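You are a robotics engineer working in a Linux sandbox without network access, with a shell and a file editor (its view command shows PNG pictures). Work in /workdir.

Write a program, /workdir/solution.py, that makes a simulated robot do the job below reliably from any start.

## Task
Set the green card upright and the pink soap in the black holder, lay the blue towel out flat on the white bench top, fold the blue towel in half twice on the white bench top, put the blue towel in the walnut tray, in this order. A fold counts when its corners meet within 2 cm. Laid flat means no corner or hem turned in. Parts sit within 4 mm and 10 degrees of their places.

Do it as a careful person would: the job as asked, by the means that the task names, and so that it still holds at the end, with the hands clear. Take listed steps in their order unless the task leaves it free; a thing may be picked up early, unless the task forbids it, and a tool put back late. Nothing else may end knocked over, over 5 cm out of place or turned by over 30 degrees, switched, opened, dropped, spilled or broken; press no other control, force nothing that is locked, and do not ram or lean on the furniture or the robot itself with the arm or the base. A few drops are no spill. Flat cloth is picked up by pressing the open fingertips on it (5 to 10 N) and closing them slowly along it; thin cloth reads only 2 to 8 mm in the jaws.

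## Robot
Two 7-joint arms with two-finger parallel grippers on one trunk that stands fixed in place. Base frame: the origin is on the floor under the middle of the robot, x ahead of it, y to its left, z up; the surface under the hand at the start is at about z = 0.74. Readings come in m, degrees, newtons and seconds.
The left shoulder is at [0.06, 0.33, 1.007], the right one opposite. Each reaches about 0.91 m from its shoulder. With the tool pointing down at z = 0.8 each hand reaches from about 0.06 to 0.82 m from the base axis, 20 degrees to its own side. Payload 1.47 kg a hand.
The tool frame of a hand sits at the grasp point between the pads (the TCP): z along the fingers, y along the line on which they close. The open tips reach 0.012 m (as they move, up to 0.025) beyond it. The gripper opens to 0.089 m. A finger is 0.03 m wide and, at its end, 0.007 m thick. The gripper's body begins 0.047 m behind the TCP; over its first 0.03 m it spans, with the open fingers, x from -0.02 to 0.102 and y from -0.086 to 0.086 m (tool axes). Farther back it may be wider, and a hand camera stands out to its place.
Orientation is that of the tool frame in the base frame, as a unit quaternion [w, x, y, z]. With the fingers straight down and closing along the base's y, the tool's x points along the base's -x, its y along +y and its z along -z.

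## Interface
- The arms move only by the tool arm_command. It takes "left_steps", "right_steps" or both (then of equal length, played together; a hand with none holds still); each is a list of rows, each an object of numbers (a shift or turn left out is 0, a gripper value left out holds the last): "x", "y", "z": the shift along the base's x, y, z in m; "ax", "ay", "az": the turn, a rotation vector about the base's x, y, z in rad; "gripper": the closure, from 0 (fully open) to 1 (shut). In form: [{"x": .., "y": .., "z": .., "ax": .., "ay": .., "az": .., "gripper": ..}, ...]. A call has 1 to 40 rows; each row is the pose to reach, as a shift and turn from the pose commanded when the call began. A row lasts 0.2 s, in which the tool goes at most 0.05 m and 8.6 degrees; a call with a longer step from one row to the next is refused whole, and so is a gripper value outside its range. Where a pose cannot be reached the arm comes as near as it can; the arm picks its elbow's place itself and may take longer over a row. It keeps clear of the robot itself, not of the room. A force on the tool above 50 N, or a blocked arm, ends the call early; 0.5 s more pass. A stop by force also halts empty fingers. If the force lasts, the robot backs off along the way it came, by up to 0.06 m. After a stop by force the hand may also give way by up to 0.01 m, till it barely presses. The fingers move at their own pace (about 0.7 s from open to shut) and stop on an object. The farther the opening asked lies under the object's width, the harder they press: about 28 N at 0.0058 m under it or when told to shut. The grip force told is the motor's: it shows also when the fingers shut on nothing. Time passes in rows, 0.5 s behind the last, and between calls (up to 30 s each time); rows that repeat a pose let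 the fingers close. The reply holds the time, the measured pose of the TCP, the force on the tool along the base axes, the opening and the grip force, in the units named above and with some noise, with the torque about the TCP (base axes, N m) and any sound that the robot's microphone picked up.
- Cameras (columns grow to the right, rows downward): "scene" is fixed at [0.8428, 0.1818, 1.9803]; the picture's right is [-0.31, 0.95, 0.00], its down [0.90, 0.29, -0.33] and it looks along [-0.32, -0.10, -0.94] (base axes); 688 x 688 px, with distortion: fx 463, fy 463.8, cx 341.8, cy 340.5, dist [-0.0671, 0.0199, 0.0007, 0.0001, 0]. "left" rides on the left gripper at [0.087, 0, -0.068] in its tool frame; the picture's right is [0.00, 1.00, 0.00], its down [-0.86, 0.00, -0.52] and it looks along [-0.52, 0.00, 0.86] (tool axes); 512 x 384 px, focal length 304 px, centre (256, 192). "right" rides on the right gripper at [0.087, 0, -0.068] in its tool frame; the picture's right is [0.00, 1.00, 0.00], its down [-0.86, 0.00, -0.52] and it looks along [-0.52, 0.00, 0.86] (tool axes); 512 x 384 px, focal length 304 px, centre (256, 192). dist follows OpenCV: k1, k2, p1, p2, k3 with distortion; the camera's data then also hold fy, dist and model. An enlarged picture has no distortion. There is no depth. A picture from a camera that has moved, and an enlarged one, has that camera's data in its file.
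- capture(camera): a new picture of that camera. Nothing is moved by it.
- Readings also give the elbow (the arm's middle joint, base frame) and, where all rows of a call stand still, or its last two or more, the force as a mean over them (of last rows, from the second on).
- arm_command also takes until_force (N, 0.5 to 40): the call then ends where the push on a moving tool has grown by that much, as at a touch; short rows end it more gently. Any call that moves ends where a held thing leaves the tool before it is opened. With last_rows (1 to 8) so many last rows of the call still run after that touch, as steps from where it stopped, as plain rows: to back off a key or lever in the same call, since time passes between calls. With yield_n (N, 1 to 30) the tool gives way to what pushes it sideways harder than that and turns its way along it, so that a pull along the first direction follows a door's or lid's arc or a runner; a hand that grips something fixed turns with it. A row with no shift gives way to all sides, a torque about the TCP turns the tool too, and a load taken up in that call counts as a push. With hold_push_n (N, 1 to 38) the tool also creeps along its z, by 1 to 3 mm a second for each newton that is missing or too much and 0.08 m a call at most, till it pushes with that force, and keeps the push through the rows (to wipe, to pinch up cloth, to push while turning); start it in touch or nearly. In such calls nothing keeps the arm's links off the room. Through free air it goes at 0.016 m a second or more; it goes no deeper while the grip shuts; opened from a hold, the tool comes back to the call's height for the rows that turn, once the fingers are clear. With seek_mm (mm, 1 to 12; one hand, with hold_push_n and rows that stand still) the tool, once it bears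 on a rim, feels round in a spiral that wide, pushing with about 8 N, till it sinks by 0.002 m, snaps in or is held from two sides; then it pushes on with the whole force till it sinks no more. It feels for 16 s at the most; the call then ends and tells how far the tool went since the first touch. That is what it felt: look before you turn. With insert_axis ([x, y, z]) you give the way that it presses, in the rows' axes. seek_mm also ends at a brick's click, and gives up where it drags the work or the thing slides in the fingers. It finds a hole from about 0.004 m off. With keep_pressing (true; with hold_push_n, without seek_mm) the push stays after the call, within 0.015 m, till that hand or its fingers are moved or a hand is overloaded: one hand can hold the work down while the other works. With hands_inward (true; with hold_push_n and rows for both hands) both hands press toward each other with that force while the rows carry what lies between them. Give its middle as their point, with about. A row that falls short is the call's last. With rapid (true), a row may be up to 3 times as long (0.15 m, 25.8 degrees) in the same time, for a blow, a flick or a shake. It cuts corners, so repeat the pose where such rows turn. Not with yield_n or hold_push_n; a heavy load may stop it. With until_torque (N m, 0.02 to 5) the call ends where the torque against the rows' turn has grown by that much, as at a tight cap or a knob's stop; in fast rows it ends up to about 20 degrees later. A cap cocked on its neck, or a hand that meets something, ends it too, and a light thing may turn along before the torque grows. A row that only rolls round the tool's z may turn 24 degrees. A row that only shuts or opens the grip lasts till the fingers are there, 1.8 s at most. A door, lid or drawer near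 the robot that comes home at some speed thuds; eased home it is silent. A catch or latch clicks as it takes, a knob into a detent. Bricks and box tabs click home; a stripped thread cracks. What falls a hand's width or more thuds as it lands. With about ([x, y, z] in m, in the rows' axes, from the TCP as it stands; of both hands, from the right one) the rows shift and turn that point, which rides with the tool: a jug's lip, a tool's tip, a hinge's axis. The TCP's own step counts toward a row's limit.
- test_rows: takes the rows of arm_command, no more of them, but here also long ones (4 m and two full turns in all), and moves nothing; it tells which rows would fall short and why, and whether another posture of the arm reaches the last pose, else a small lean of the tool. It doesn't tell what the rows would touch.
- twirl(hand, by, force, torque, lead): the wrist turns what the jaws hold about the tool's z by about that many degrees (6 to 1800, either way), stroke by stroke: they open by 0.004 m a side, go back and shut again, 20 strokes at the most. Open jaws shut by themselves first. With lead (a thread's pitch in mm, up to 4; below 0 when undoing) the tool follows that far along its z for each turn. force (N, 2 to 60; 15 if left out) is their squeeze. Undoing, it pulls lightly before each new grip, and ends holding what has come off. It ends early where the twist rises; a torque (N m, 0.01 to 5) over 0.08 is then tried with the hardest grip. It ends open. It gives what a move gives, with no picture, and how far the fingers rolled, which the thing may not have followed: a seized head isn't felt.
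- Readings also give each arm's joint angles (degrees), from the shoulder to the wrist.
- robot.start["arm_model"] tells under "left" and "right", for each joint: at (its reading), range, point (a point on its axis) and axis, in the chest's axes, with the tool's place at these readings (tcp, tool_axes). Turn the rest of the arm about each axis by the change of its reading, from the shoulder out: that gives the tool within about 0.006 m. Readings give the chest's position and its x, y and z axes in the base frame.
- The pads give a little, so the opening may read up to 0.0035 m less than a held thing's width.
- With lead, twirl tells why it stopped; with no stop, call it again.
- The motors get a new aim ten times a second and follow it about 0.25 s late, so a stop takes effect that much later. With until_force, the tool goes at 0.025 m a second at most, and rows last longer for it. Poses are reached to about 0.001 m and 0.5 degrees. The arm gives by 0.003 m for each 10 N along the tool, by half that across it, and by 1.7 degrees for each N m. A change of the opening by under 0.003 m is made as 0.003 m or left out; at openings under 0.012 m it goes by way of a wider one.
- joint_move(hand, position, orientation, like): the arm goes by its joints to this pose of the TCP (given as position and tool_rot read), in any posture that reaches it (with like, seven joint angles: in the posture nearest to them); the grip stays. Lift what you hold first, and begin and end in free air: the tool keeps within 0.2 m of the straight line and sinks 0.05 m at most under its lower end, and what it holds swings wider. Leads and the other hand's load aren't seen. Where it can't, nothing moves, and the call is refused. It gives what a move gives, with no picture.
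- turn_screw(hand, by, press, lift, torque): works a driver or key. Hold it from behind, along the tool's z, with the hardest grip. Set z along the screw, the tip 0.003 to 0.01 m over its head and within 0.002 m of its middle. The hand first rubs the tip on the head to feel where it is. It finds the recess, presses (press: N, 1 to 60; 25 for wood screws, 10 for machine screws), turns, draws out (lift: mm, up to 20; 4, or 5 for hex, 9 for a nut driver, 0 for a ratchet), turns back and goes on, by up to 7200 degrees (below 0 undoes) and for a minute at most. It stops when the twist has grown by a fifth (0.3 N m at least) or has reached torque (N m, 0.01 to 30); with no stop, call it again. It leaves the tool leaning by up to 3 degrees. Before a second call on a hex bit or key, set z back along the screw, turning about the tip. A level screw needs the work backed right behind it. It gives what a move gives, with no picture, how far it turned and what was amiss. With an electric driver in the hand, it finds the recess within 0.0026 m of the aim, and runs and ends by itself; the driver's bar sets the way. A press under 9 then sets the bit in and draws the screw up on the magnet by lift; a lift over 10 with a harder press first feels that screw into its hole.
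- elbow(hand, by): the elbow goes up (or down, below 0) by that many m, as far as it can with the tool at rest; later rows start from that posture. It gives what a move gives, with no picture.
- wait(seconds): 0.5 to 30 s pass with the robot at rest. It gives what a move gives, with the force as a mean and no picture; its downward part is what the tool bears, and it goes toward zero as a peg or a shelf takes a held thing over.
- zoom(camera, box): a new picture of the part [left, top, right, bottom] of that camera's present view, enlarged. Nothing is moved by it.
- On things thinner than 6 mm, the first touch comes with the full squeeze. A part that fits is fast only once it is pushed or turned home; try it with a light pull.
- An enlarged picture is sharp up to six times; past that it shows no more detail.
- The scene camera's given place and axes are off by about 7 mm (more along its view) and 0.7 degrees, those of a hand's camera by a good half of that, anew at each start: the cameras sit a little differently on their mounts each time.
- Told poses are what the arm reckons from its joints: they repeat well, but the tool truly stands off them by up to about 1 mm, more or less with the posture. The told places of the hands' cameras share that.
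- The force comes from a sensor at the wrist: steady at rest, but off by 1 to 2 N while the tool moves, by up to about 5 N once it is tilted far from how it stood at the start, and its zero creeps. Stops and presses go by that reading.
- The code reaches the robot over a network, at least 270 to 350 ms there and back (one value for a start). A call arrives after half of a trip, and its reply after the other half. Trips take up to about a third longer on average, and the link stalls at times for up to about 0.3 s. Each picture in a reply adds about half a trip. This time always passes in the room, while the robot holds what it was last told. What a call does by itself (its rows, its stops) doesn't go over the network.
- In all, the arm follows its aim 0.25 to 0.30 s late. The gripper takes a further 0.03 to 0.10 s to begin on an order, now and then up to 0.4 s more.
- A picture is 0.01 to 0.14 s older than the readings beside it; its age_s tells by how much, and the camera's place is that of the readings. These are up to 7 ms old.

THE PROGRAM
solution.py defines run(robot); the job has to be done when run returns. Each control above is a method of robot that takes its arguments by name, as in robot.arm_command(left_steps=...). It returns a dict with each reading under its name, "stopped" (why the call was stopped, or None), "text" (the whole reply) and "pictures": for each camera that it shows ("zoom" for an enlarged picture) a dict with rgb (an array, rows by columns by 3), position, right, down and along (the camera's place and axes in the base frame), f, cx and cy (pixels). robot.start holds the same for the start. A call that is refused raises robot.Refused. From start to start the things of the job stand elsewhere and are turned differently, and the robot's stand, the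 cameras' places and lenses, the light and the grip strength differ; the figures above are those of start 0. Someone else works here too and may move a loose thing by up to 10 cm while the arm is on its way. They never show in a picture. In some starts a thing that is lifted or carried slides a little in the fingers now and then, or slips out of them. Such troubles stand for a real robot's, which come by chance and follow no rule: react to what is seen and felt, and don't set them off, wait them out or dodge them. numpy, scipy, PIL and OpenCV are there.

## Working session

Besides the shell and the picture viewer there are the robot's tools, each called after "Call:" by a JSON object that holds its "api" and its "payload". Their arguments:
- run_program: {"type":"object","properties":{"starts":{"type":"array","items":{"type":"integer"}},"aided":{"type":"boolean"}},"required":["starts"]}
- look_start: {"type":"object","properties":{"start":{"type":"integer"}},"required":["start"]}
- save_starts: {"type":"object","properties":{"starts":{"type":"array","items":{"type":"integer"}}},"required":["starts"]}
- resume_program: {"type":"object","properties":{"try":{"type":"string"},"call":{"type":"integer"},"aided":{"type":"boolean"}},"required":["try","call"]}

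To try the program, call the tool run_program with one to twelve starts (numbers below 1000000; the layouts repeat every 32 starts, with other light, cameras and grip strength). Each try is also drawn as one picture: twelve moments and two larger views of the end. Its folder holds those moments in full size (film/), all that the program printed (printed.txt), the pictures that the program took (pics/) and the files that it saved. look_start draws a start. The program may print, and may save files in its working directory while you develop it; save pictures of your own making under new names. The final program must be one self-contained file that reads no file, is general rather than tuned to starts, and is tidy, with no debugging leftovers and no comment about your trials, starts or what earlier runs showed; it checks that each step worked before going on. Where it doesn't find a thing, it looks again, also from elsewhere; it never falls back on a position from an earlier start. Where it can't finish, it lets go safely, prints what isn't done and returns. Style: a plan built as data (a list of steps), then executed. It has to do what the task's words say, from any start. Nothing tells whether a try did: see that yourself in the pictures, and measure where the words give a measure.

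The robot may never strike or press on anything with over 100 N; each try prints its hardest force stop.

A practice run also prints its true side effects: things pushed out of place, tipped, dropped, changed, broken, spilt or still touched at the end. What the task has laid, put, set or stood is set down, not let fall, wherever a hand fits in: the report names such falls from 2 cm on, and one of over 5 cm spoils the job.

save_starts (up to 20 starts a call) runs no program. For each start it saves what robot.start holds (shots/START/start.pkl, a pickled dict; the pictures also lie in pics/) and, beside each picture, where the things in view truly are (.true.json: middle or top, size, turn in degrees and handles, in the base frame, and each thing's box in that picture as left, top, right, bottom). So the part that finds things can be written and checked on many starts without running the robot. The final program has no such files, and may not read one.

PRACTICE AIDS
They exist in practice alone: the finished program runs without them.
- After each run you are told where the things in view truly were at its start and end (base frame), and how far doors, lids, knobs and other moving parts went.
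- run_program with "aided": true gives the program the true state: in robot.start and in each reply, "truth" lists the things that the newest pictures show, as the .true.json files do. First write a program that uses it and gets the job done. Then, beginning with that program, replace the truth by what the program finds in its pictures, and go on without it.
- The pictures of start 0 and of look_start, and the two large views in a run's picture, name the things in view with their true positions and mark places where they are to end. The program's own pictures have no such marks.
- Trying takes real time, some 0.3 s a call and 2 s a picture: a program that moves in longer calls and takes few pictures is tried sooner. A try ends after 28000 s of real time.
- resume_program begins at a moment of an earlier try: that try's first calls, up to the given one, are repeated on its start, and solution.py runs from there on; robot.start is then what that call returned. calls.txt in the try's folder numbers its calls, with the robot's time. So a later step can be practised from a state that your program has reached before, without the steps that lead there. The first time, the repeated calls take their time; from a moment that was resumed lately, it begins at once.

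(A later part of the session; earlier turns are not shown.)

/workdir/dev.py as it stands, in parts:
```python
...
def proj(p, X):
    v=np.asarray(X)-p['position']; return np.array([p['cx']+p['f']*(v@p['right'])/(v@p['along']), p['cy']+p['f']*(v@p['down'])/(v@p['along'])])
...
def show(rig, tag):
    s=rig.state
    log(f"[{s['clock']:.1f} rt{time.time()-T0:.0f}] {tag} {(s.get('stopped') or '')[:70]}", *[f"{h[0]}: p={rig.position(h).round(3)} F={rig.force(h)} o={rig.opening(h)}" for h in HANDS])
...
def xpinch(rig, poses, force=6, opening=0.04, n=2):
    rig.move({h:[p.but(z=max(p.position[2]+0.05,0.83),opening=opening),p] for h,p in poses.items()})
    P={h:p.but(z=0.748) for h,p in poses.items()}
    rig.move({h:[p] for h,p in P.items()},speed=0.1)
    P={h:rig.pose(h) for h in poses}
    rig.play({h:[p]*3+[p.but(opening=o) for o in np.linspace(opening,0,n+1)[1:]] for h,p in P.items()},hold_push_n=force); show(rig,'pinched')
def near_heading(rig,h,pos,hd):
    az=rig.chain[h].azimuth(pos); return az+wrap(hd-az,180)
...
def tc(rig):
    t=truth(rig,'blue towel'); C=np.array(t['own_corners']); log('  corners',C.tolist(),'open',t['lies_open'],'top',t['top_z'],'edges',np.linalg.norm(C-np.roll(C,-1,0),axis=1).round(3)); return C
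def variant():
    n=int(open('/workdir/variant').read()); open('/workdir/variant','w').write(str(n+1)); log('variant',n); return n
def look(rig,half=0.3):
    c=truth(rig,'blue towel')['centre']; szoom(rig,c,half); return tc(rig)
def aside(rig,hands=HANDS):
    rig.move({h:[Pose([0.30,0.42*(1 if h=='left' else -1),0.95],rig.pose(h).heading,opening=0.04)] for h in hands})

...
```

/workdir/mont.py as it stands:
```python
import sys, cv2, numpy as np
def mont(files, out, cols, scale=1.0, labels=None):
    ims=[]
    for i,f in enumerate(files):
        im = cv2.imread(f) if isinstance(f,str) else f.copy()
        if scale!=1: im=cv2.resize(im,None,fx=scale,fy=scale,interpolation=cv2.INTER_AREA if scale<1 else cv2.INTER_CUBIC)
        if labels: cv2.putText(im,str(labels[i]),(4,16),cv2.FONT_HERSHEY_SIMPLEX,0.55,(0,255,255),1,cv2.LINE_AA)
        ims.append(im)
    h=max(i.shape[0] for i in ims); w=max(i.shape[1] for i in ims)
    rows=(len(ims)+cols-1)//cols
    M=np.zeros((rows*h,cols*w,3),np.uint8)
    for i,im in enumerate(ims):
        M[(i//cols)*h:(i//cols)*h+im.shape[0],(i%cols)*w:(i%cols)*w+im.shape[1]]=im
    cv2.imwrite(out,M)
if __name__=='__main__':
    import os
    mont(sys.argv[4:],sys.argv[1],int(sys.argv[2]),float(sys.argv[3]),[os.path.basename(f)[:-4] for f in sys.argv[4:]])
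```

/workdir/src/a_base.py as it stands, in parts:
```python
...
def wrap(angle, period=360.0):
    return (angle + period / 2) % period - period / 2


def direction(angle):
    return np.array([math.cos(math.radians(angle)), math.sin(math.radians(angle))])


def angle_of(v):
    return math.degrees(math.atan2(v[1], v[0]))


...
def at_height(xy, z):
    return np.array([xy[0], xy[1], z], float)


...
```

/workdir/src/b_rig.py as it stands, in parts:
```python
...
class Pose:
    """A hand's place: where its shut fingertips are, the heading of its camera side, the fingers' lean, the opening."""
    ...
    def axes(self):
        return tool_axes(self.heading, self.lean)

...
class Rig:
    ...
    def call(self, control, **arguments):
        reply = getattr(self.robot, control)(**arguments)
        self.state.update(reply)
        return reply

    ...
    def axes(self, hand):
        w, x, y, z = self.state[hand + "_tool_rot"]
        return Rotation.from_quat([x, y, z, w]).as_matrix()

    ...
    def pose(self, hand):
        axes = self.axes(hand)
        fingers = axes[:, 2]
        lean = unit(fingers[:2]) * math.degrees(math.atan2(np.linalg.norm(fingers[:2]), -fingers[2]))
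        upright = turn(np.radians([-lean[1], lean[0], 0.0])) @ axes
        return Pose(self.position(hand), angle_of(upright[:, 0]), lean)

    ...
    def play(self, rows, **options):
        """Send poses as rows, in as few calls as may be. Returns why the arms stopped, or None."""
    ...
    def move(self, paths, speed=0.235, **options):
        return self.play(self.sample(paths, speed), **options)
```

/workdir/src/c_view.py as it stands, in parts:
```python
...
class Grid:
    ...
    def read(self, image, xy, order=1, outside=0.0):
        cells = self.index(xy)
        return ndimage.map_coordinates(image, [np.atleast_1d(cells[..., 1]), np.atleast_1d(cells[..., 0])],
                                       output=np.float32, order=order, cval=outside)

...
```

View /workdir/v/a.png

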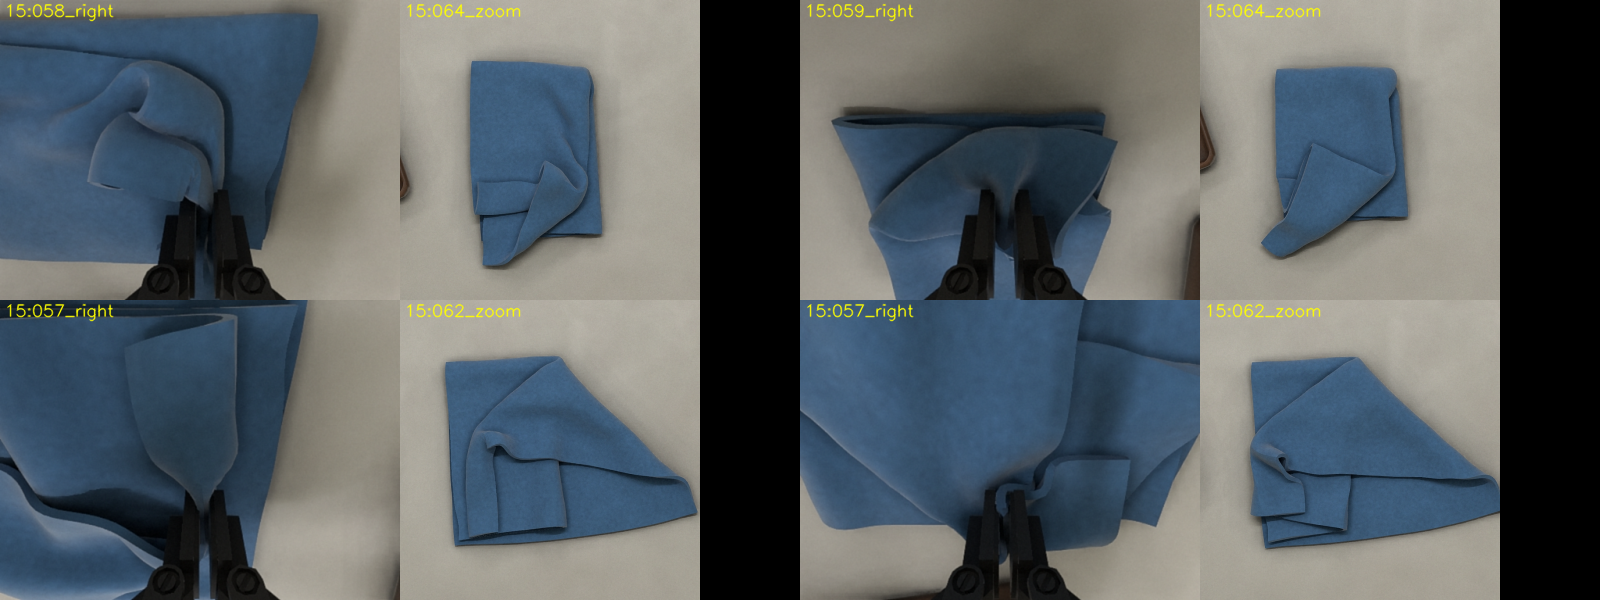

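```bash
cd /workdir && ls && cat src/a_base.py src/b_rig.py src/c_view.py
```

```text
dev.py
mont.py
pics
runs
sheet.py
shots
solution.py
src
start0
t1.py
t2.py
v
variant
import math

import cv2
import numpy as np
from scipy import ndimage, optimize
from scipy.spatial.transform import Rotation

HANDS = ("left", "right")
UP = np.array([0.0, 0.0, 1.0])
MAX_OPENING = 0.089
TIPS = 0.025


# ---------------------------------------------------------------- geometry

def unit(v):
    v = np.asarray(v, float)
    return v / max(np.linalg.norm(v), 1e-12)


def wrap(angle, period=360.0):
    return (angle + period / 2) % period - period / 2


def direction(angle):
    return np.array([math.cos(math.radians(angle)), math.sin(math.radians(angle))])


def angle_of(v):
    return math.degrees(math.atan2(v[1], v[0]))


def across(v):
    return np.array([-v[1], v[0]])


def at_height(xy, z):
    return np.array([xy[0], xy[1], z], float)


def turn(vector):
    return cv2.Rodrigues(np.asarray(vector, float))[0]


def turn_vector(matrix):
    return Rotation.from_matrix(matrix).as_rotvec()


def tool_axes(heading, lean=(0.0, 0.0)):
    """Fingers down with the camera side towards `heading`, then the tips swung along `lean` (degrees)."""
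    x = at_height(direction(heading), 0.0)
    upright = np.column_stack([x, np.cross(-UP, x), -UP])
    return turn(np.radians([lean[1], -lean[0], 0.0])) @ upright


def tip_reach(opening):
    """How far the fingertips stand beyond the tool point."""
    return TIPS - 0.013 * (opening / MAX_OPENING) ** 2


class Chain:
    """Kinematics of one arm."""

    def __init__(self, model, chest, chest_axes):
        frame = np.array(chest_axes, float).T
        self.zero = np.radians(model["at"])
        self.limits = np.radians(model["range"])
        self.points = np.array(model["point"]) @ frame.T + chest
        self.axes = np.array([unit(frame @ a) for a in model["axis"]])
        self.tcp = frame @ model["tcp"] + chest
        self.tool = Rotation.from_matrix(frame @ np.array(model["tool_axes"]).T).as_matrix()
        self.shoulder = self.points[0]
        self.spin = np.sign(self.axes[0][2])

    def forward(self, q):
        rot, shift = np.eye(3), np.zeros(3)
        points, axes = np.empty((7, 3)), np.empty((7, 3))
        for i in range(7):
            points[i], axes[i] = rot @ self.points[i] + shift, rot @ self.axes[i]
            step = turn(axes[i] * (q[i] - self.zero[i]))
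            rot, shift = step @ rot, step @ (shift - points[i]) + points[i]
        return rot @ self.tcp + shift, rot @ self.tool, points, axes

    def azimuth(self, position):
        return angle_of(np.asarray(position)[:2] - self.shoulder[:2])

    def solve(self, position, axes, seed=None):
        """Elbow-up joint angles for a pose, or None."""
        if seed is None:
            azimuth = self.azimuth(position)
            roll = self.spin * wrap(azimuth - angle_of(axes[:, 0]))
            seed = np.radians([self.spin * azimuth, 20.0, 0.0, 100.0, 0.0, 80.0, roll])
        q = np.array(seed, float)
        for _ in range(40):
            tcp, tool, points, joint_axes = self.forward(q)
            error = np.r_[position - tcp, 0.3 * cv2.Rodrigues(axes @ tool.T)[0].ravel(), -0.02 * q[2]]
            if np.linalg.norm(error[:6]) < 3e-4 and abs(q[2]) < 0.02:
                return q
            jacobian = np.vstack([np.cross(joint_axes, tcp - points).T, 0.3 * joint_axes.T, 0.02 * np.eye(7)[2]])
            step = np.linalg.solve(jacobian.T @ jacobian + 1e-5 * np.eye(7), jacobian.T @ error)
            q = np.clip(q + step * min(1.0, 0.4 / np.abs(step).max()), self.limits[:, 0] + 0.05, self.limits[:, 1] - 0.05)
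            q[3] = max(q[3], math.radians(32.0))
        return None


# ---------------------------------------------------------------- the robot

class Pose:
    """A hand's place: where its shut fingertips are, the heading of its camera side, the fingers' lean, the opening."""

    def __init__(self, position, heading, lean=(0.0, 0.0), opening=None):
        self.position = np.array(position, float)
        self.heading = float(heading)
        self.lean = np.array(lean, float)
        self.opening = opening

    @property
    def axes(self):
        return tool_axes(self.heading, self.lean)

    @property
    def tcp(self):
        return self.position - TIPS * self.axes[:, 2]

    def but(self, shift=(0.0, 0.0, 0.0), z=None, **changes):
        fields = dict(position=self.position, heading=self.heading, lean=self.lean, opening=None)
        fields.update(changes)
        pose = Pose(**fields)
        pose.position += shift
        if z is not None:
            pose.position[2] = z
        return pose


class Rig:
    """The robot's calls, with its newest readings."""

    def __init__(self, robot):
        self.robot = robot
        self.state = dict(robot.start)
        chest = np.array(self.state["chest position"], float)
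        self.chain = {h: Chain(robot.start["arm_model"][h], chest, self.state["chest axes"]) for h in HANDS}

    def call(self, control, **arguments):
        reply = getattr(self.robot, control)(**arguments)
        self.state.update(reply)
        return reply

    def tcp(self, hand):
        return np.array(self.state[hand + "_position"], float)

    def position(self, hand):
        return self.tcp(hand) + TIPS * self.axes(hand)[:, 2]

    def axes(self, hand):
        w, x, y, z = self.state[hand + "_tool_rot"]
        return Rotation.from_quat([x, y, z, w]).as_matrix()

    def opening(self, hand):
        return self.state[hand + "_opening"]

    def force(self, hand):
        return np.array(self.state[hand + "_ft_force"], float)

    def joints(self, hand):
        return np.array(self.state[hand + "_joint angles"], float)

    def pose(self, hand):
        axes = self.axes(hand)
        fingers = axes[:, 2]
        lean = unit(fingers[:2]) * math.degrees(math.atan2(np.linalg.norm(fingers[:2]), -fingers[2]))
        upright = turn(np.radians([-lean[1], lean[0], 0.0])) @ axes
        return Pose(self.position(hand), angle_of(upright[:, 0]), lean)

    def roll(self, hand, pose):
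        """The wrist's turn away from its middle."""
        return wrap(pose.heading - self.chain[hand].azimuth(pose.position))

    def between(self, hand, a, b, share):
        """The pose part way from a to b, with the wrist turning the way that its range allows."""
        chain = self.chain[hand]
        sweep = wrap(chain.azimuth(b.position) - chain.azimuth(a.position)) + self.roll(hand, b) - self.roll(hand, a)
        return Pose(a.position + share * (b.position - a.position), a.heading + share * sweep,
                    a.lean + share * (b.lean - a.lean), b.opening)

    def sample(self, paths, speed):
        """Poses one row apart along the hands' paths."""
        last = {h: self.pose(h) for h in paths}
        rows = {h: [] for h in paths}
        for leg in range(max(len(p) for p in paths.values())):
            goals = {h: p[min(leg, len(p) - 1)] for h, p in paths.items()}
            count = 1
            for h, goal in goals.items():
                half = self.between(h, last[h], goal, 0.5)
                spin = 2 * math.hypot(half.heading - last[h].heading, np.linalg.norm(half.lean - last[h].lean))
                shift = np.linalg.norm(goal.position - last[h].position) + TIPS * math.radians(spin) * 0.5
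                count = max(count, math.ceil(shift / min(0.2 * speed, 0.045)), math.ceil(spin / 7.5))
            for h, goal in goals.items():
                rows[h] += [self.between(h, last[h], goal, (i + 1) / count) for i in range(count)]
            last = goals
        return rows

    def play(self, rows, **options):
        """Send poses as rows, in as few calls as may be. Returns why the arms stopped, or None."""
        total, done = max(len(r) for r in rows.values()), 0
        while done < total:
            steps = {}
            for h, poses in rows.items():
                origin, axes = self.tcp(h), self.axes(h)
                steps[h] = []
                for pose in poses[done:done + 40]:
                    spin = turn_vector(pose.axes @ axes.T)
                    if np.linalg.norm(spin) > 2.8:
                        break
                    row = dict(zip(("x", "y", "z", "ax", "ay", "az"), np.r_[pose.tcp - origin, spin].tolist()))
                    if pose.opening is not None:
                        row["gripper"] = float(np.clip(1.0 - pose.opening / MAX_OPENING, 0.0, 1.0))
                    steps[h].append(row)
            count = min(len(s) for s in steps.values())
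            reply = self.call("arm_command", **{h + "_steps": s[:count] for h, s in steps.items()}, **options)
            if reply["stopped"]:
                return reply["stopped"]
            done += count
        return None

    def move(self, paths, speed=0.235, **options):
        return self.play(self.sample(paths, speed), **options)


# ---------------------------------------------------------------- pictures

class View:
    """A picture with its camera."""

    def __init__(self, picture):
        self.rgb = np.ascontiguousarray(picture["rgb"])
        self.position = np.array(picture["position"], float)
        told = np.column_stack([picture["right"], picture["down"], picture["along"]])
        self.axes = Rotation.from_matrix(told).as_matrix()
        self.focal = np.array([picture["f"], picture.get("fy", picture["f"])], float)
        self.centre = np.array([picture["cx"], picture["cy"]], float) - 0.5
        self.dist = np.array(picture["dist"], float) if "dist" in picture else None
        self.size = np.array(self.rgb.shape[1::-1])

    def project(self, points):
        local = (np.asarray(points, float) - self.position) @ self.axes
        flat = local[..., :2] / np.maximum(local[..., 2:], 1e-4)
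        if self.dist is not None:
            k1, k2, p1, p2, k3 = self.dist
            x, y = flat[..., 0], flat[..., 1]
            r2 = np.minimum(x * x + y * y, 1.5)
            radial = 1 + r2 * (k1 + r2 * (k2 + r2 * k3))
            flat = np.stack([x * radial + 2 * p1 * x * y + p2 * (r2 + 2 * x * x),
                             y * radial + p1 * (r2 + 2 * y * y) + 2 * p2 * x * y], -1)
        return flat * self.focal + self.centre

    def rays(self, pixels):
        flat = (np.asarray(pixels, float) - self.centre) / self.focal
        if self.dist is not None:
            flat = cv2.undistortPoints(flat.reshape(-1, 1, 2), np.eye(3), self.dist).reshape(flat.shape)
        return np.concatenate([flat, np.ones_like(flat[..., :1])], -1) @ self.axes.T

    def onto(self, pixels, z):
        """Where the rays of these pixels meet the level z."""
        rays = self.rays(pixels)
        return self.position + rays * ((z - self.position[2]) / rays[..., 2:])

    def inside(self, pixels, margin=0):
        return np.all((pixels >= margin) & (pixels <= self.size - 1 - margin), -1)


class Grid:
    """A level raster: columns run along x and rows along y."""

    def __init__(self, low, high, cell):
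        self.low, self.cell = np.array(low, float), cell
        self.shape = tuple(np.ceil((np.array(high) - self.low) / cell).astype(int)[::-1])

    def place(self, cells):
        return self.low + np.asarray(cells, float) * self.cell

    def index(self, xy):
        return (np.asarray(xy, float)[..., :2] - self.low) / self.cell

    def places(self, mask):
        return self.place(np.argwhere(mask)[:, ::-1])

    def read(self, image, xy, order=1, outside=0.0):
        cells = self.index(xy)
        return ndimage.map_coordinates(image, [np.atleast_1d(cells[..., 1]), np.atleast_1d(cells[..., 0])],
                                       output=np.float32, order=order, cval=outside)

    def from_above(self, view, z, image=None):
        """The picture laid onto the level z, and where it has pixels."""
        rows, columns = np.mgrid[:self.shape[0], :self.shape[1]]
        points = np.dstack([self.place(np.dstack([columns, rows])), np.full(self.shape, z)])
        pixels = view.project(points).astype(np.float32)
        laid = cv2.remap(view.rgb if image is None else image, pixels[..., 0], pixels[..., 1], cv2.INTER_LINEAR)
        return laid, view.inside(pixels)
```

```bash
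cd /workdir && cat dev.py && cat solution.py && cat sheet.py && ls runs
```

```text
import glob, os, time, json
for _f in sorted(glob.glob('/workdir/src/*.py')):
    exec(compile(open(_f).read(), _f, 'exec'), globals())
np.set_printoptions(precision=4, suppress=True, linewidth=200)
def truth(r, name):
    st = r.state if hasattr(r,'state') else r
    for t in st.get('truth') or []:
        if t['name']==name: return t
def proj(p, X):
    v=np.asarray(X)-p['position']; return np.array([p['cx']+p['f']*(v@p['right'])/(v@p['along']), p['cy']+p['f']*(v@p['down'])/(v@p['along'])])
def szoom(rig, X, half=0.25):
    p=rig.robot.start['pictures']['scene'] if 'scene' in rig.robot.start['pictures'] else None
    if p is None:
        p=rig.call('capture',camera='scene')['pictures']['scene']; rig.robot.start['pictures']['scene']=p
    u,w=proj(p,X); s=half*p['f']/((np.asarray(X)-p['position'])@p['along'])
    return rig.call('zoom',camera='scene',box=[int(max(u-s,0)),int(max(w-s,0)),int(min(u+s,688)),int(min(w+s,688))])
def log(*a):
    print(*a,file=open('log.txt','a'))
def show(rig, tag):
    s=rig.state
    log(f"[{s['clock']:.1f} rt{time.time()-T0:.0f}] {tag} {(s.get('stopped') or '')[:70]}", *[f"{h[0]}: p={rig.position(h).round(3)} F={rig.force(h)} o={rig.opening(h)}" for h in HANDS])
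T0=time.time()

def xpinch(rig, poses, force=6, opening=0.04, n=2):
    rig.move({h:[p.but(z=max(p.position[2]+0.05,0.83),opening=opening),p] for h,p in poses.items()})
    P={h:p.but(z=0.748) for h,p in poses.items()}
    rig.move({h:[p] for h,p in P.items()},speed=0.1)
    P={h:rig.pose(h) for h in poses}
    rig.play({h:[p]*3+[p.but(opening=o) for o in np.linspace(opening,0,n+1)[1:]] for h,p in P.items()},hold_push_n=force); show(rig,'pinched')
def near_heading(rig,h,pos,hd):
    az=rig.chain[h].azimuth(pos); return az+wrap(hd-az,180)
def park(rig):
    rig.move({'left':[Pose([0.25,0.55,1.0],45,opening=0.04)],'right':[Pose([0.25,-0.55,1.0],-45,opening=0.04)]})
def tc(rig):
    t=truth(rig,'blue towel'); C=np.array(t['own_corners']); log('  corners',C.tolist(),'open',t['lies_open'],'top',t['top_z'],'edges',np.linalg.norm(C-np.roll(C,-1,0),axis=1).round(3)); return C
def variant():
    n=int(open('/workdir/variant').read()); open('/workdir/variant','w').write(str(n+1)); log('variant',n); return n
def look(rig,half=0.3):
    c=truth(rig,'blue towel')['centre']; szoom(rig,c,half); return tc(rig)
def aside(rig,hands=HANDS):
    rig.move({h:[Pose([0.30,0.42*(1 if h=='left' else -1),0.95],rig.pose(h).heading,opening=0.04)] for h in hands})

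def autolean(rig,h,p):
    d=np.asarray(p)-rig.chain[h].shoulder; r=np.linalg.norm(d[:2])
    for l in np.radians(np.arange(0,62,2)):
        if math.hypot(r-0.272*math.sin(l)-0.076*math.cos(l), d[2]+0.272*math.cos(l)-0.076*math.sin(l))<0.62: break
    return unit(d[:2])*math.degrees(l)
def xfold(rig,src,dst,opening=0.04,inset=0.014,short=0.047,peak=0.35,zend=0.755,lean0=0):
    P={}; d={}
    for h in src:
        d[h]=unit(dst[h]-src[h]); p=at_height(src[h]+d[h]*inset,0.78)
        hd=near_heading(rig,h,p,angle_of(d[h])+90)
        P[h]=Pose(p,hd,direction(hd)*(lean0.get(h,0) if lean0 else 0))
    xpinch(rig,P,opening=opening)
    way={}
    for h in src:
        a=P[h].position[:2]; b=dst[h]-d[h]*short; L=np.linalg.norm(b-a)
        pts=[at_height(a+(b-a)*(0.5*(1-np.cos(t))/2+0.5*t/np.pi),0.745+(zend-0.745)*t/np.pi+peak*L*np.sin(t)) for t in np.linspace(0,np.pi,9)[1:]]
        way[h]=[P[h].but(position=q,lean=autolean(rig,h,q)) for q in pts]
    rig.move(way,speed=0.15); show(rig,'over'); look(rig,0.25)
    rig.move({h:[rig.pose(h).but(opening=0.04)]+[rig.pose(h).but(z=0.88,lean=autolean(rig,h,rig.pose(h).but(z=0.88).position))] for h in src},speed=0.2); show(rig,'released')
    aside(rig,list(src))
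def epinch(rig,h,edge,d,force,opening,tilt,gap=0.003,z=0.752,sweep=0.0):
    p=at_height(edge+d*(opening/2-gap),z); P=Pose(p,near_heading(rig,h,p,angle_of(d)+90),d*tilt)
    rig.move({h:[P.but(z=0.81,opening=opening),P]})
    rig.play({h:[P]*4+[P.but(opening=opening*(1-s),shift=at_height(d*sweep*s,0)) for s in (0.33,0.67,1)]+[P.but(opening=0,shift=at_height(d*sweep,0))]},hold_push_n=force)
    show(rig,f'pinch F{force} o{opening} t{tilt} g{gap} s{sweep}')
    return P
def fold2(rig,h,src,dst,mode,opening=0.05,F=10,short=0.06,peak=0.45,zend=0.775,endlean=0,inset=None):
    d=unit(dst-src)
    p=at_height(src+d*(inset if inset is not None else opening/2+0.002 if mode=='A' else 0.018),0.752)
    P=Pose(p,near_heading(rig,h,p,angle_of(d)+(90 if mode=='A' else 0)))
    rig.move({h:[P.but(z=0.83,opening=opening),P]})
    rig.play({h:[P]*4+[P.but(opening=opening*s) for s in (0.5,0)]},hold_push_n=F); show(rig,'pinched')
    a=p[:2]; b=dst-d*short; L=np.linalg.norm(b-a)
    ts=np.linspace(0,np.pi,9)[1:]
    pts=[at_height(a+(b-a)*(0.5*(1-np.cos(t))/2+0.5*t/np.pi),0.748+(zend-0.748)*t/np.pi+peak*L*np.sin(t)) for t in ts]
    rig.move({h:[P.but(position=q,lean=autolean(rig,h,q)-d*endlean*t/np.pi) for q,t in zip(pts,ts)]},speed=0.15); show(rig,'over'); rig.call('capture',camera=h); tc(rig)
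    Q=rig.pose(h)
    rig.move({h:[Q.but(opening=0.06),Q.but(z=0.88,lean=autolean(rig,h,Q.but(z=0.88).position))]},speed=0.2)
    aside(rig,[h])
exec(open('/workdir/dev.py').read())
def run(robot):
    rig=Rig(robot); rig.call('capture',camera='scene'); C=tc(rig)[:,:2]
    v=variant(); mode='AB'[v%2]
    if v<2:
        ex=unit(C[1]-C[2]+C[0]-C[3]); ey=across(ex)
        a=(C[3]+C[2])/2+ey*0.055; b=(C[0]+C[1])/2+ey*0.055
    else:
        ey=unit(C[1]+C[2]-C[0]-C[3]); ex=-across(ey)
        a=(C[1]+C[2])/2-ex*0.09; b=(C[0]+C[3])/2-ex*0.09
    fold2(rig,'right',a,b,mode,short=0.055 if mode=='A' else 0.035,peak=0.4)
    C=look(rig,0.18); log('spread',np.linalg.norm(C[:,None,:2]-C[None,:,:2],axis=2).max())
import sys,glob
from mont import *
pat=sys.argv[1:]; fs=[]
H=int(pat.pop(0)); cols=int(pat.pop(0))
for p in pat: fs+=[f for f in sorted(glob.glob(p)) if '/000_' not in f]
ims=[cv2.imread(f) for f in fs]
ims=[cv2.resize(i,(int(i.shape[1]*H/i.shape[0]),H),interpolation=cv2.INTER_AREA) for i in ims]
mont(ims,'v/a.png',cols,1,[f.split('/')[1].split('start')[-1]+':'+f.split('/')[-1][:-4] for f in fs])
002_start1
004_start0
005_start0
006_start15
006_start22
006_start5
007_start15
007_start4
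008_start15
009_start15
010_start15
011_start15
012_start15
013_start15
014_start15
015_start15
016_start15
017_start15
```

View /workdir/start0/pics/000_scene.png

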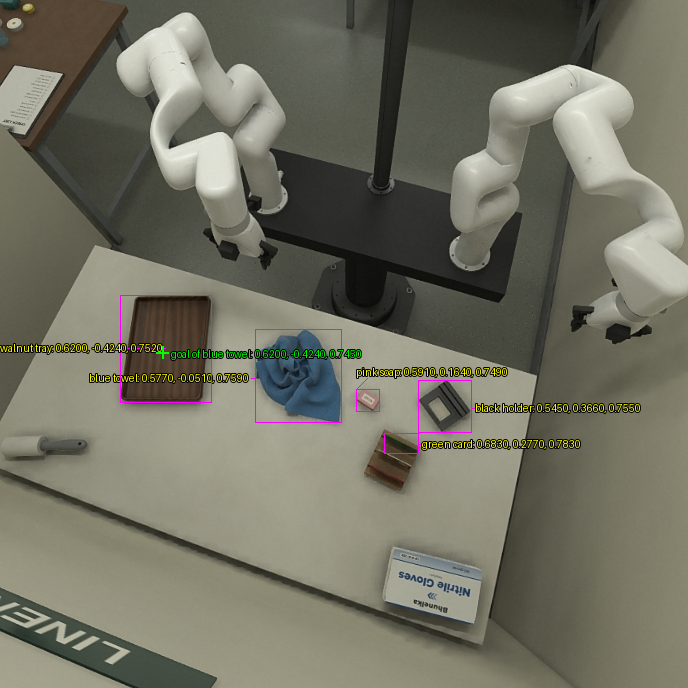

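```bash
cd /workdir && cat shots/15/pics/000_scene.true.json | python3 -m json.tool --compact | head -c 5000; ls runs/017_start15 runs/017_start15/pics; cat runs/017_start15/log.txt
```

```text
{"time_s":0.0,"things":[{"name":"black holder","centre":[0.345,0.397,0.755],"size":[0.104,0.092,0.03],"yaw":141.0,"tilt":0,"foot_top_z":[0.74,0.77],"box":[499,287,558,338]},{"name":"green card","centre":[0.589,0.218,0.783],"size":[0.09,0.002,0.07],"yaw":-63.0,"tilt":0,"foot_top_z":[0.748,0.818],"box":[454,410,498,440]},{"name":"pink soap","centre":[0.436,0.248,0.749],"size":[0.055,0.035,0.019],"yaw":-141.0,"tilt":0,"foot_top_z":[0.74,0.759],"box":[457,341,487,370]},{"name":"blue towel","centre":[0.459,-0.059,0.758],"corners":[[0.558,-0.094,0.762],[0.582,0.084,0.744],[0.327,-0.037,0.751],[0.437,-0.169,0.756]],"top_z":0.816,"own_corners":[[0.389,-0.075,0.743],[0.501,-0.161,0.743],[0.582,0.084,0.744],[0.327,-0.037,0.751]],"lies_open":0.34,"box":[277,322,407,436]},{"name":"white bench top","top":[0.579,-0.05,0.74],"size":[1.39,0.69],"yaw":-90.0},{"name":"tray","top":[0.525,-0.443,0.745],"size":[0.213,0.298],"yaw":-76.0},{"name":"cream card","centre":[0.626,0.237,0.783],"size":[0.09,0.002,0.07],"yaw":-63.0,"tilt":0,"foot_top_z":[0.748,0.818],"box":[466,427,511,457]},{"name":"oak card rack","centre":[0.626,0.237,0.751],"size":[0.104,0.124,0.022],"yaw":-63.0,"tilt":0,"foot_top_z":[0.74,0.762],"box":[445,405,523,484]},{"name":"red card","centre":[0.664,0.256,0.783],"size":[0.09,0.002,0.07],"yaw":-63.0,"tilt":0,"foot_top_z":[0.748,0.818],"box":[478,445,524,474]}]}
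runs/017_start15:
calls.txt
film
film.png
log.txt
pics
printed.txt
solution.py

runs/017_start15/pics:
051_zoom.json
051_zoom.png
052_scene.json
052_scene.png
057_right.json
057_right.png
061_scene.json
061_scene.png
062_zoom.json
062_zoom.png
  corners [[0.721, -0.227, 0.743], [0.73, 0.067, 0.743], [0.718, 0.069, 0.749], [0.714, -0.222, 0.756]] open 0.51 top 0.76 edges [0.294 0.014 0.291 0.016]
variant 3
[89.7 rt12] pinched  l: p=[0.3   0.42  0.949] F=[ 0.  -0.3  0. ] o=0.04 r: p=[0.637 0.054 0.746] F=[-0.5 -0.6 10.2] o=0.0052
[93.8 rt24] over  l: p=[0.3   0.42  0.949] F=[ 0.2 -0.5  0. ] o=0.04 r: p=[ 0.625 -0.19   0.768] F=[-1.  -0.2  2.9] o=0.0048
  corners [[0.725, -0.221, 0.743], [0.717, 0.072, 0.748], [0.685, -0.161, 0.762], [0.719, -0.215, 0.755]] open 0.38 top 0.784 edges [0.293 0.236 0.064 0.015]
  corners [[0.726, -0.221, 0.743], [0.717, 0.072, 0.748], [0.691, -0.168, 0.761], [0.719, -0.215, 0.756]] open 0.39 top 0.801 edges [0.293 0.242 0.055 0.016]
spread 0.2931381926668717
```

```bash
cd /workdir && cat >> dev.py <<'EOF'

def hzoom(rig,h,X,half):
    A=rig.axes(h); pos=rig.tcp(h)+A@[0.087,0,-0.068]
    p=dict(position=pos,right=A@[0,1,0],down=A@[-0.857,0,-0.515],along=A@[-0.515,0,0.857],f=304,cx=256,cy=192)
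    u,w=proj(p,X); s=half*304/((np.asarray(X)-pos)@p['along'])
    u=np.clip(u,s,512-s); w=np.clip(w,0.75*s,384-0.75*s)
    return rig.call('zoom',camera=h,box=[int(u-s),int(w-0.75*s),int(u+s),int(w+0.75*s)])
EOF
cat > solution.py <<'EOF'
exec(open('/workdir/dev.py').read())
def run(robot):
    rig=Rig(robot); rig.call('capture',camera='scene'); C=tc(rig)[:,:2]
    v=variant()
    F,op,tilt,gap=[(10,0.05,0,-0.008),(10,0.05,14,0.004),(22,0.05,0,-0.008)][v]
    rig.move({'left':[Pose([0.62,0.25,0.9],90,(0,0),opening=0.089),Pose([0.66,0.22,0.785],70,direction(250)*38,opening=0.089)]})
    c=(C[1]+C[2])/2; d=np.array([-1.0,0]); X=at_height(c+d*0.025,0.755)
    p=at_height(c+np.array([0,-0.014])+d*(op/2-gap),0.756); h='right'
    P=Pose(p,near_heading(rig,h,p,angle_of(d)+90),d*tilt)
    if abs(wrap(P.heading-90))<90: P.heading-=180
    rig.move({h:[P.but(z=0.83,opening=op),P]}); show(rig,'above')
    rig.play({h:[P]*4},hold_push_n=F,keep_pressing=True); show(rig,'pressed'); hzoom(rig,'left',X,0.06)
    for s in (0.66,0.33,0):
        Q=rig.pose(h)
        rig.play({h:[Q,Q.but(opening=op*s),Q]},hold_push_n=F,keep_pressing=True); show(rig,'closing'); hzoom(rig,'left',X,0.06)
    rig.move({h:[rig.pose(h).but(shift=(-0.01,0,0.025))]}); show(rig,'lift'); hzoom(rig,'left',X,0.06); tc(rig)
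EOF
echo 0 > variant
```

```text
(no output)
```

Call:
{"api": "resume_program", "payload": {"try": "011_start15", "call": 33, "aided": true}}

```text
start 15: the program crashed; ended at 98 s after 6 calls; force stops 0; side effects: none; picture: runs/018_start15/film.png
truly, at the start (base frame, m): black holder middle [0.345, 0.397, 0.755], turned 141.0 degrees; green card middle [0.589, 0.218, 0.783], turned -63.0 degrees; pink soap middle [0.436, 0.248, 0.749], turned -141.0 degrees; blue towel middle [0.459, -0.059, 0.758], its own corners [[0.389, -0.075, 0.743], [0.501, -0.161, 0.743], [0.582, 0.084, 0.744], [0.327, -0.037, 0.751]], 34% lying open; white bench top top [0.579, -0.05, 0.74], turned -90.0 degrees; tray top [0.525, -0.443, 0.745], turned -76.0 degrees; cream card middle [0.626, 0.237, 0.783], turned -63.0 degrees; oak card rack middle [0.626, 0.237, 0.751], turned -63.0 degrees; red card middle [0.664, 0.256, 0.783], turned -63.0 degrees
truly, at the end (base frame, m): black holder middle [0.345, 0.397, 0.755], turned 141.0 degrees; green card middle [0.602, 0.227, 0.783], turned -68.0 degrees; pink soap middle [0.436, 0.248, 0.749], turned -141.0 degrees; blue towel middle [0.619, -0.076, 0.746], its own corners [[0.721, -0.227, 0.743], [0.73, 0.067, 0.743], [0.718, 0.069, 0.749], [0.714, -0.222, 0.756]], 51% lying open; white bench top top [0.579, -0.05, 0.74], turned -90.0 degrees; tray top [0.525, -0.443, 0.745], turned -76.0 degrees; cream card middle [0.644, 0.243, 0.783], turned -68.0 degrees; red card middle [0.682, 0.259, 0.783], turned -68.0 degrees; oak card rack middle [0.641, 0.242, 0.751], turned -68.0 degrees; box of nitrile gloves middle [0.829, 0.49, 0.773], turned -86.0 degrees
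Traceback (most recent call last):
  File "solution.py", line 12, in run
    rig.play({h:[P]*4},hold_push_n=F,keep_pressing=True); show(rig,'pressed'); hzoom(rig,'left',X,0.06)
    ~~~~~~~~^^^^^^^^^^^^^^^^^^^^^^^^^^^^^^^^^^^^^^^^^^^^
  File "/workdir/src/b_rig.py", line 117, in play
    reply = self.call("arm_command", **{h + "_steps": s[:count] for h, s in steps.items()}, **options)
  File "/workdir/src/b_rig.py", line 42, in call
    reply = getattr(self.robot, control)(**arguments)
Refused: row 1 steps farther than a row can; nothing moved
```

Call:
{"api": "resume_program", "payload": {"try": "011_start15", "call": 33, "aided": true}}

```text
start 15: the program crashed; ended at 96 s after 5 calls; force stops 0; side effects: gt card welcome is still touched; picture: runs/019_start15/film.png
truly, at the start (base frame, m): black holder middle [0.345, 0.397, 0.755], turned 141.0 degrees; green card middle [0.589, 0.218, 0.783], turned -63.0 degrees; pink soap middle [0.436, 0.248, 0.749], turned -141.0 degrees; blue towel middle [0.459, -0.059, 0.758], its own corners [[0.389, -0.075, 0.743], [0.501, -0.161, 0.743], [0.582, 0.084, 0.744], [0.327, -0.037, 0.751]], 34% lying open; white bench top top [0.579, -0.05, 0.74], turned -90.0 degrees; tray top [0.525, -0.443, 0.745], turned -76.0 degrees; cream card middle [0.626, 0.237, 0.783], turned -63.0 degrees; oak card rack middle [0.626, 0.237, 0.751], turned -63.0 degrees; red card middle [0.664, 0.256, 0.783], turned -63.0 degrees
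truly, at the end (base frame, m): black holder middle [0.345, 0.397, 0.755], turned 141.0 degrees; green card middle [0.602, 0.226, 0.783], turned -68.0 degrees; pink soap middle [0.436, 0.248, 0.749], turned -141.0 degrees; blue towel middle [0.619, -0.076, 0.746], its own corners [[0.721, -0.227, 0.743], [0.73, 0.067, 0.743], [0.718, 0.069, 0.749], [0.714, -0.222, 0.756]], 51% lying open; white bench top top [0.579, -0.05, 0.74], turned -90.0 degrees; tray top [0.525, -0.443, 0.745], turned -76.0 degrees; cream card middle [0.643, 0.243, 0.783], turned -68.0 degrees; red card middle [0.68, 0.258, 0.783], turned -68.0 degrees; oak card rack middle [0.641, 0.242, 0.751], turned -68.0 degrees; box of nitrile gloves middle [0.829, 0.49, 0.773], turned -86.0 degrees
Traceback (most recent call last):
  File "solution.py", line 11, in run
    rig.move({h:[P.but(z=0.83,opening=op),P]}); show(rig,'above')
    ~~~~~~~~^^^^^^^^^^^^^^^^^^^^^^^^^^^^^^^^^^
  File "/workdir/src/b_rig.py", line 124, in move
    return self.play(self.sample(paths, speed), **options)
           ~~~~~~~~~^^^^^^^^^^^^^^^^^^^^^^^^^^^^^^^^^^^^^^
  File "/workdir/src/b_rig.py", line 117, in play
    reply = self.call("arm_command", **{h + "_steps": s[:count] for h, s in steps.items()}, **options)
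  File "/workdir/src/b_rig.py", line 42, in call
    reply = getattr(self.robot, control)(**arguments)
Refused: row 1 steps farther than a row can; nothing moved
```

Call:
{"api": "resume_program", "payload": {"try": "011_start15", "call": 33, "aided": true}}

```text
start 15: the program crashed; ended at 98 s after 6 calls; force stops 0; side effects: gt card welcome is still touched; picture: runs/020_start15/film.png
truly, at the start (base frame, m): black holder middle [0.345, 0.397, 0.755], turned 141.0 degrees; green card middle [0.589, 0.218, 0.783], turned -63.0 degrees; pink soap middle [0.436, 0.248, 0.749], turned -141.0 degrees; blue towel middle [0.459, -0.059, 0.758], its own corners [[0.389, -0.075, 0.743], [0.501, -0.161, 0.743], [0.582, 0.084, 0.744], [0.327, -0.037, 0.751]], 34% lying open; white bench top top [0.579, -0.05, 0.74], turned -90.0 degrees; tray top [0.525, -0.443, 0.745], turned -76.0 degrees; cream card middle [0.626, 0.237, 0.783], turned -63.0 degrees; oak card rack middle [0.626, 0.237, 0.751], turned -63.0 degrees; red card middle [0.664, 0.256, 0.783], turned -63.0 degrees
truly, at the end (base frame, m): black holder middle [0.345, 0.397, 0.755], turned 141.0 degrees; green card middle [0.606, 0.227, 0.783], turned -67.0 degrees; pink soap middle [0.436, 0.248, 0.749], turned -141.0 degrees; blue towel middle [0.619, -0.076, 0.746], its own corners [[0.721, -0.227, 0.743], [0.73, 0.067, 0.743], [0.718, 0.069, 0.749], [0.714, -0.222, 0.756]], 51% lying open; white bench top top [0.579, -0.05, 0.74], turned -90.0 degrees; tray top [0.525, -0.443, 0.745], turned -76.0 degrees; cream card middle [0.645, 0.243, 0.783], turned -67.0 degrees; red card middle [0.681, 0.259, 0.783], turned -67.0 degrees; oak card rack middle [0.642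, 0.242, 0.751], turned -67.0 degrees; box of nitrile gloves middle [0.829, 0.49, 0.773], turned -86.0 degrees
Traceback (most recent call last):
  File "solution.py", line 12, in run
    rig.play({h:[P]*4},hold_push_n=F,keep_pressing=True); show(rig,'pressed'); hzoom(rig,'left',X,0.06)
    ~~~~~~~~^^^^^^^^^^^^^^^^^^^^^^^^^^^^^^^^^^^^^^^^^^^^
  File "/workdir/src/b_rig.py", line 117, in play
    reply = self.call("arm_command", **{h + "_steps": s[:count] for h, s in steps.items()}, **options)
  File "/workdir/src/b_rig.py", line 42, in call
    reply = getattr(self.robot, control)(**arguments)
Refused: row 1 steps farther than a row can; nothing moved
```

```bash
cd /workdir && cat > solution.py <<'EOF'
exec(open('/workdir/dev.py').read())
def run(robot):
    rig=Rig(robot); rig.call('capture',camera='scene'); C=tc(rig)[:,:2]
    P={'left':Pose([0.535,0.02,0.78],90),'right':Pose([0.525,-0.175,0.78],-90)}
    xpinch(rig,P,opening=0.05)
    rig.move({h:[p.but(z=0.758),p.but(z=0.758,shift=(-0.235,0.06,0))] for h,p in P.items()},speed=0.12); show(rig,'dragged')
    rig.move({h:[rig.pose(h).but(opening=0.05),rig.pose(h).but(z=0.88)] for h in P},speed=0.2)
    aside(rig); look(rig,0.2); rig.call('capture',camera='scene')
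EOF
echo 0 > variant
```

```text
(no output)
```

Call:
{"api": "resume_program", "payload": {"try": "011_start15", "call": 33, "aided": true}}

```text
start 15: the program ran to its end; ended at 105 s after 11 calls; force stops 0; side effects: none; picture: runs/021_start15/film.png
truly, at the start (base frame, m): black holder middle [0.345, 0.397, 0.755], turned 141.0 degrees; green card middle [0.589, 0.218, 0.783], turned -63.0 degrees; pink soap middle [0.436, 0.248, 0.749], turned -141.0 degrees; blue towel middle [0.459, -0.059, 0.758], its own corners [[0.389, -0.075, 0.743], [0.501, -0.161, 0.743], [0.582, 0.084, 0.744], [0.327, -0.037, 0.751]], 34% lying open; white bench top top [0.579, -0.05, 0.74], turned -90.0 degrees; tray top [0.525, -0.443, 0.745], turned -76.0 degrees; cream card middle [0.626, 0.237, 0.783], turned -63.0 degrees; oak card rack middle [0.626, 0.237, 0.751], turned -63.0 degrees; red card middle [0.664, 0.256, 0.783], turned -63.0 degrees
truly, at the end (base frame, m): black holder middle [0.345, 0.397, 0.755], turned 141.0 degrees; green card middle [0.589, 0.218, 0.783], turned -63.0 degrees; pink soap middle [0.436, 0.248, 0.749], turned -141.0 degrees; blue towel middle [0.364, -0.015, 0.746], its own corners [[0.465, -0.168, 0.743], [0.48, 0.124, 0.743], [0.467, 0.126, 0.749], [0.457, -0.163, 0.756]], 50% lying open; white bench top top [0.579, -0.05, 0.74], turned -90.0 degrees; tray top [0.525, -0.443, 0.745], turned -76.0 degrees; walnut tray middle [0.525, -0.443, 0.752], turned -76.0 degrees; cream card middle [0.626, 0.237, 0.783], turned -63.0 degrees; oak card rack middle [0.626, 0.237, 0.751], turned -63.0 degrees; red card middle [0.664, 0.256, 0.783], turned -63.0 degrees
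```

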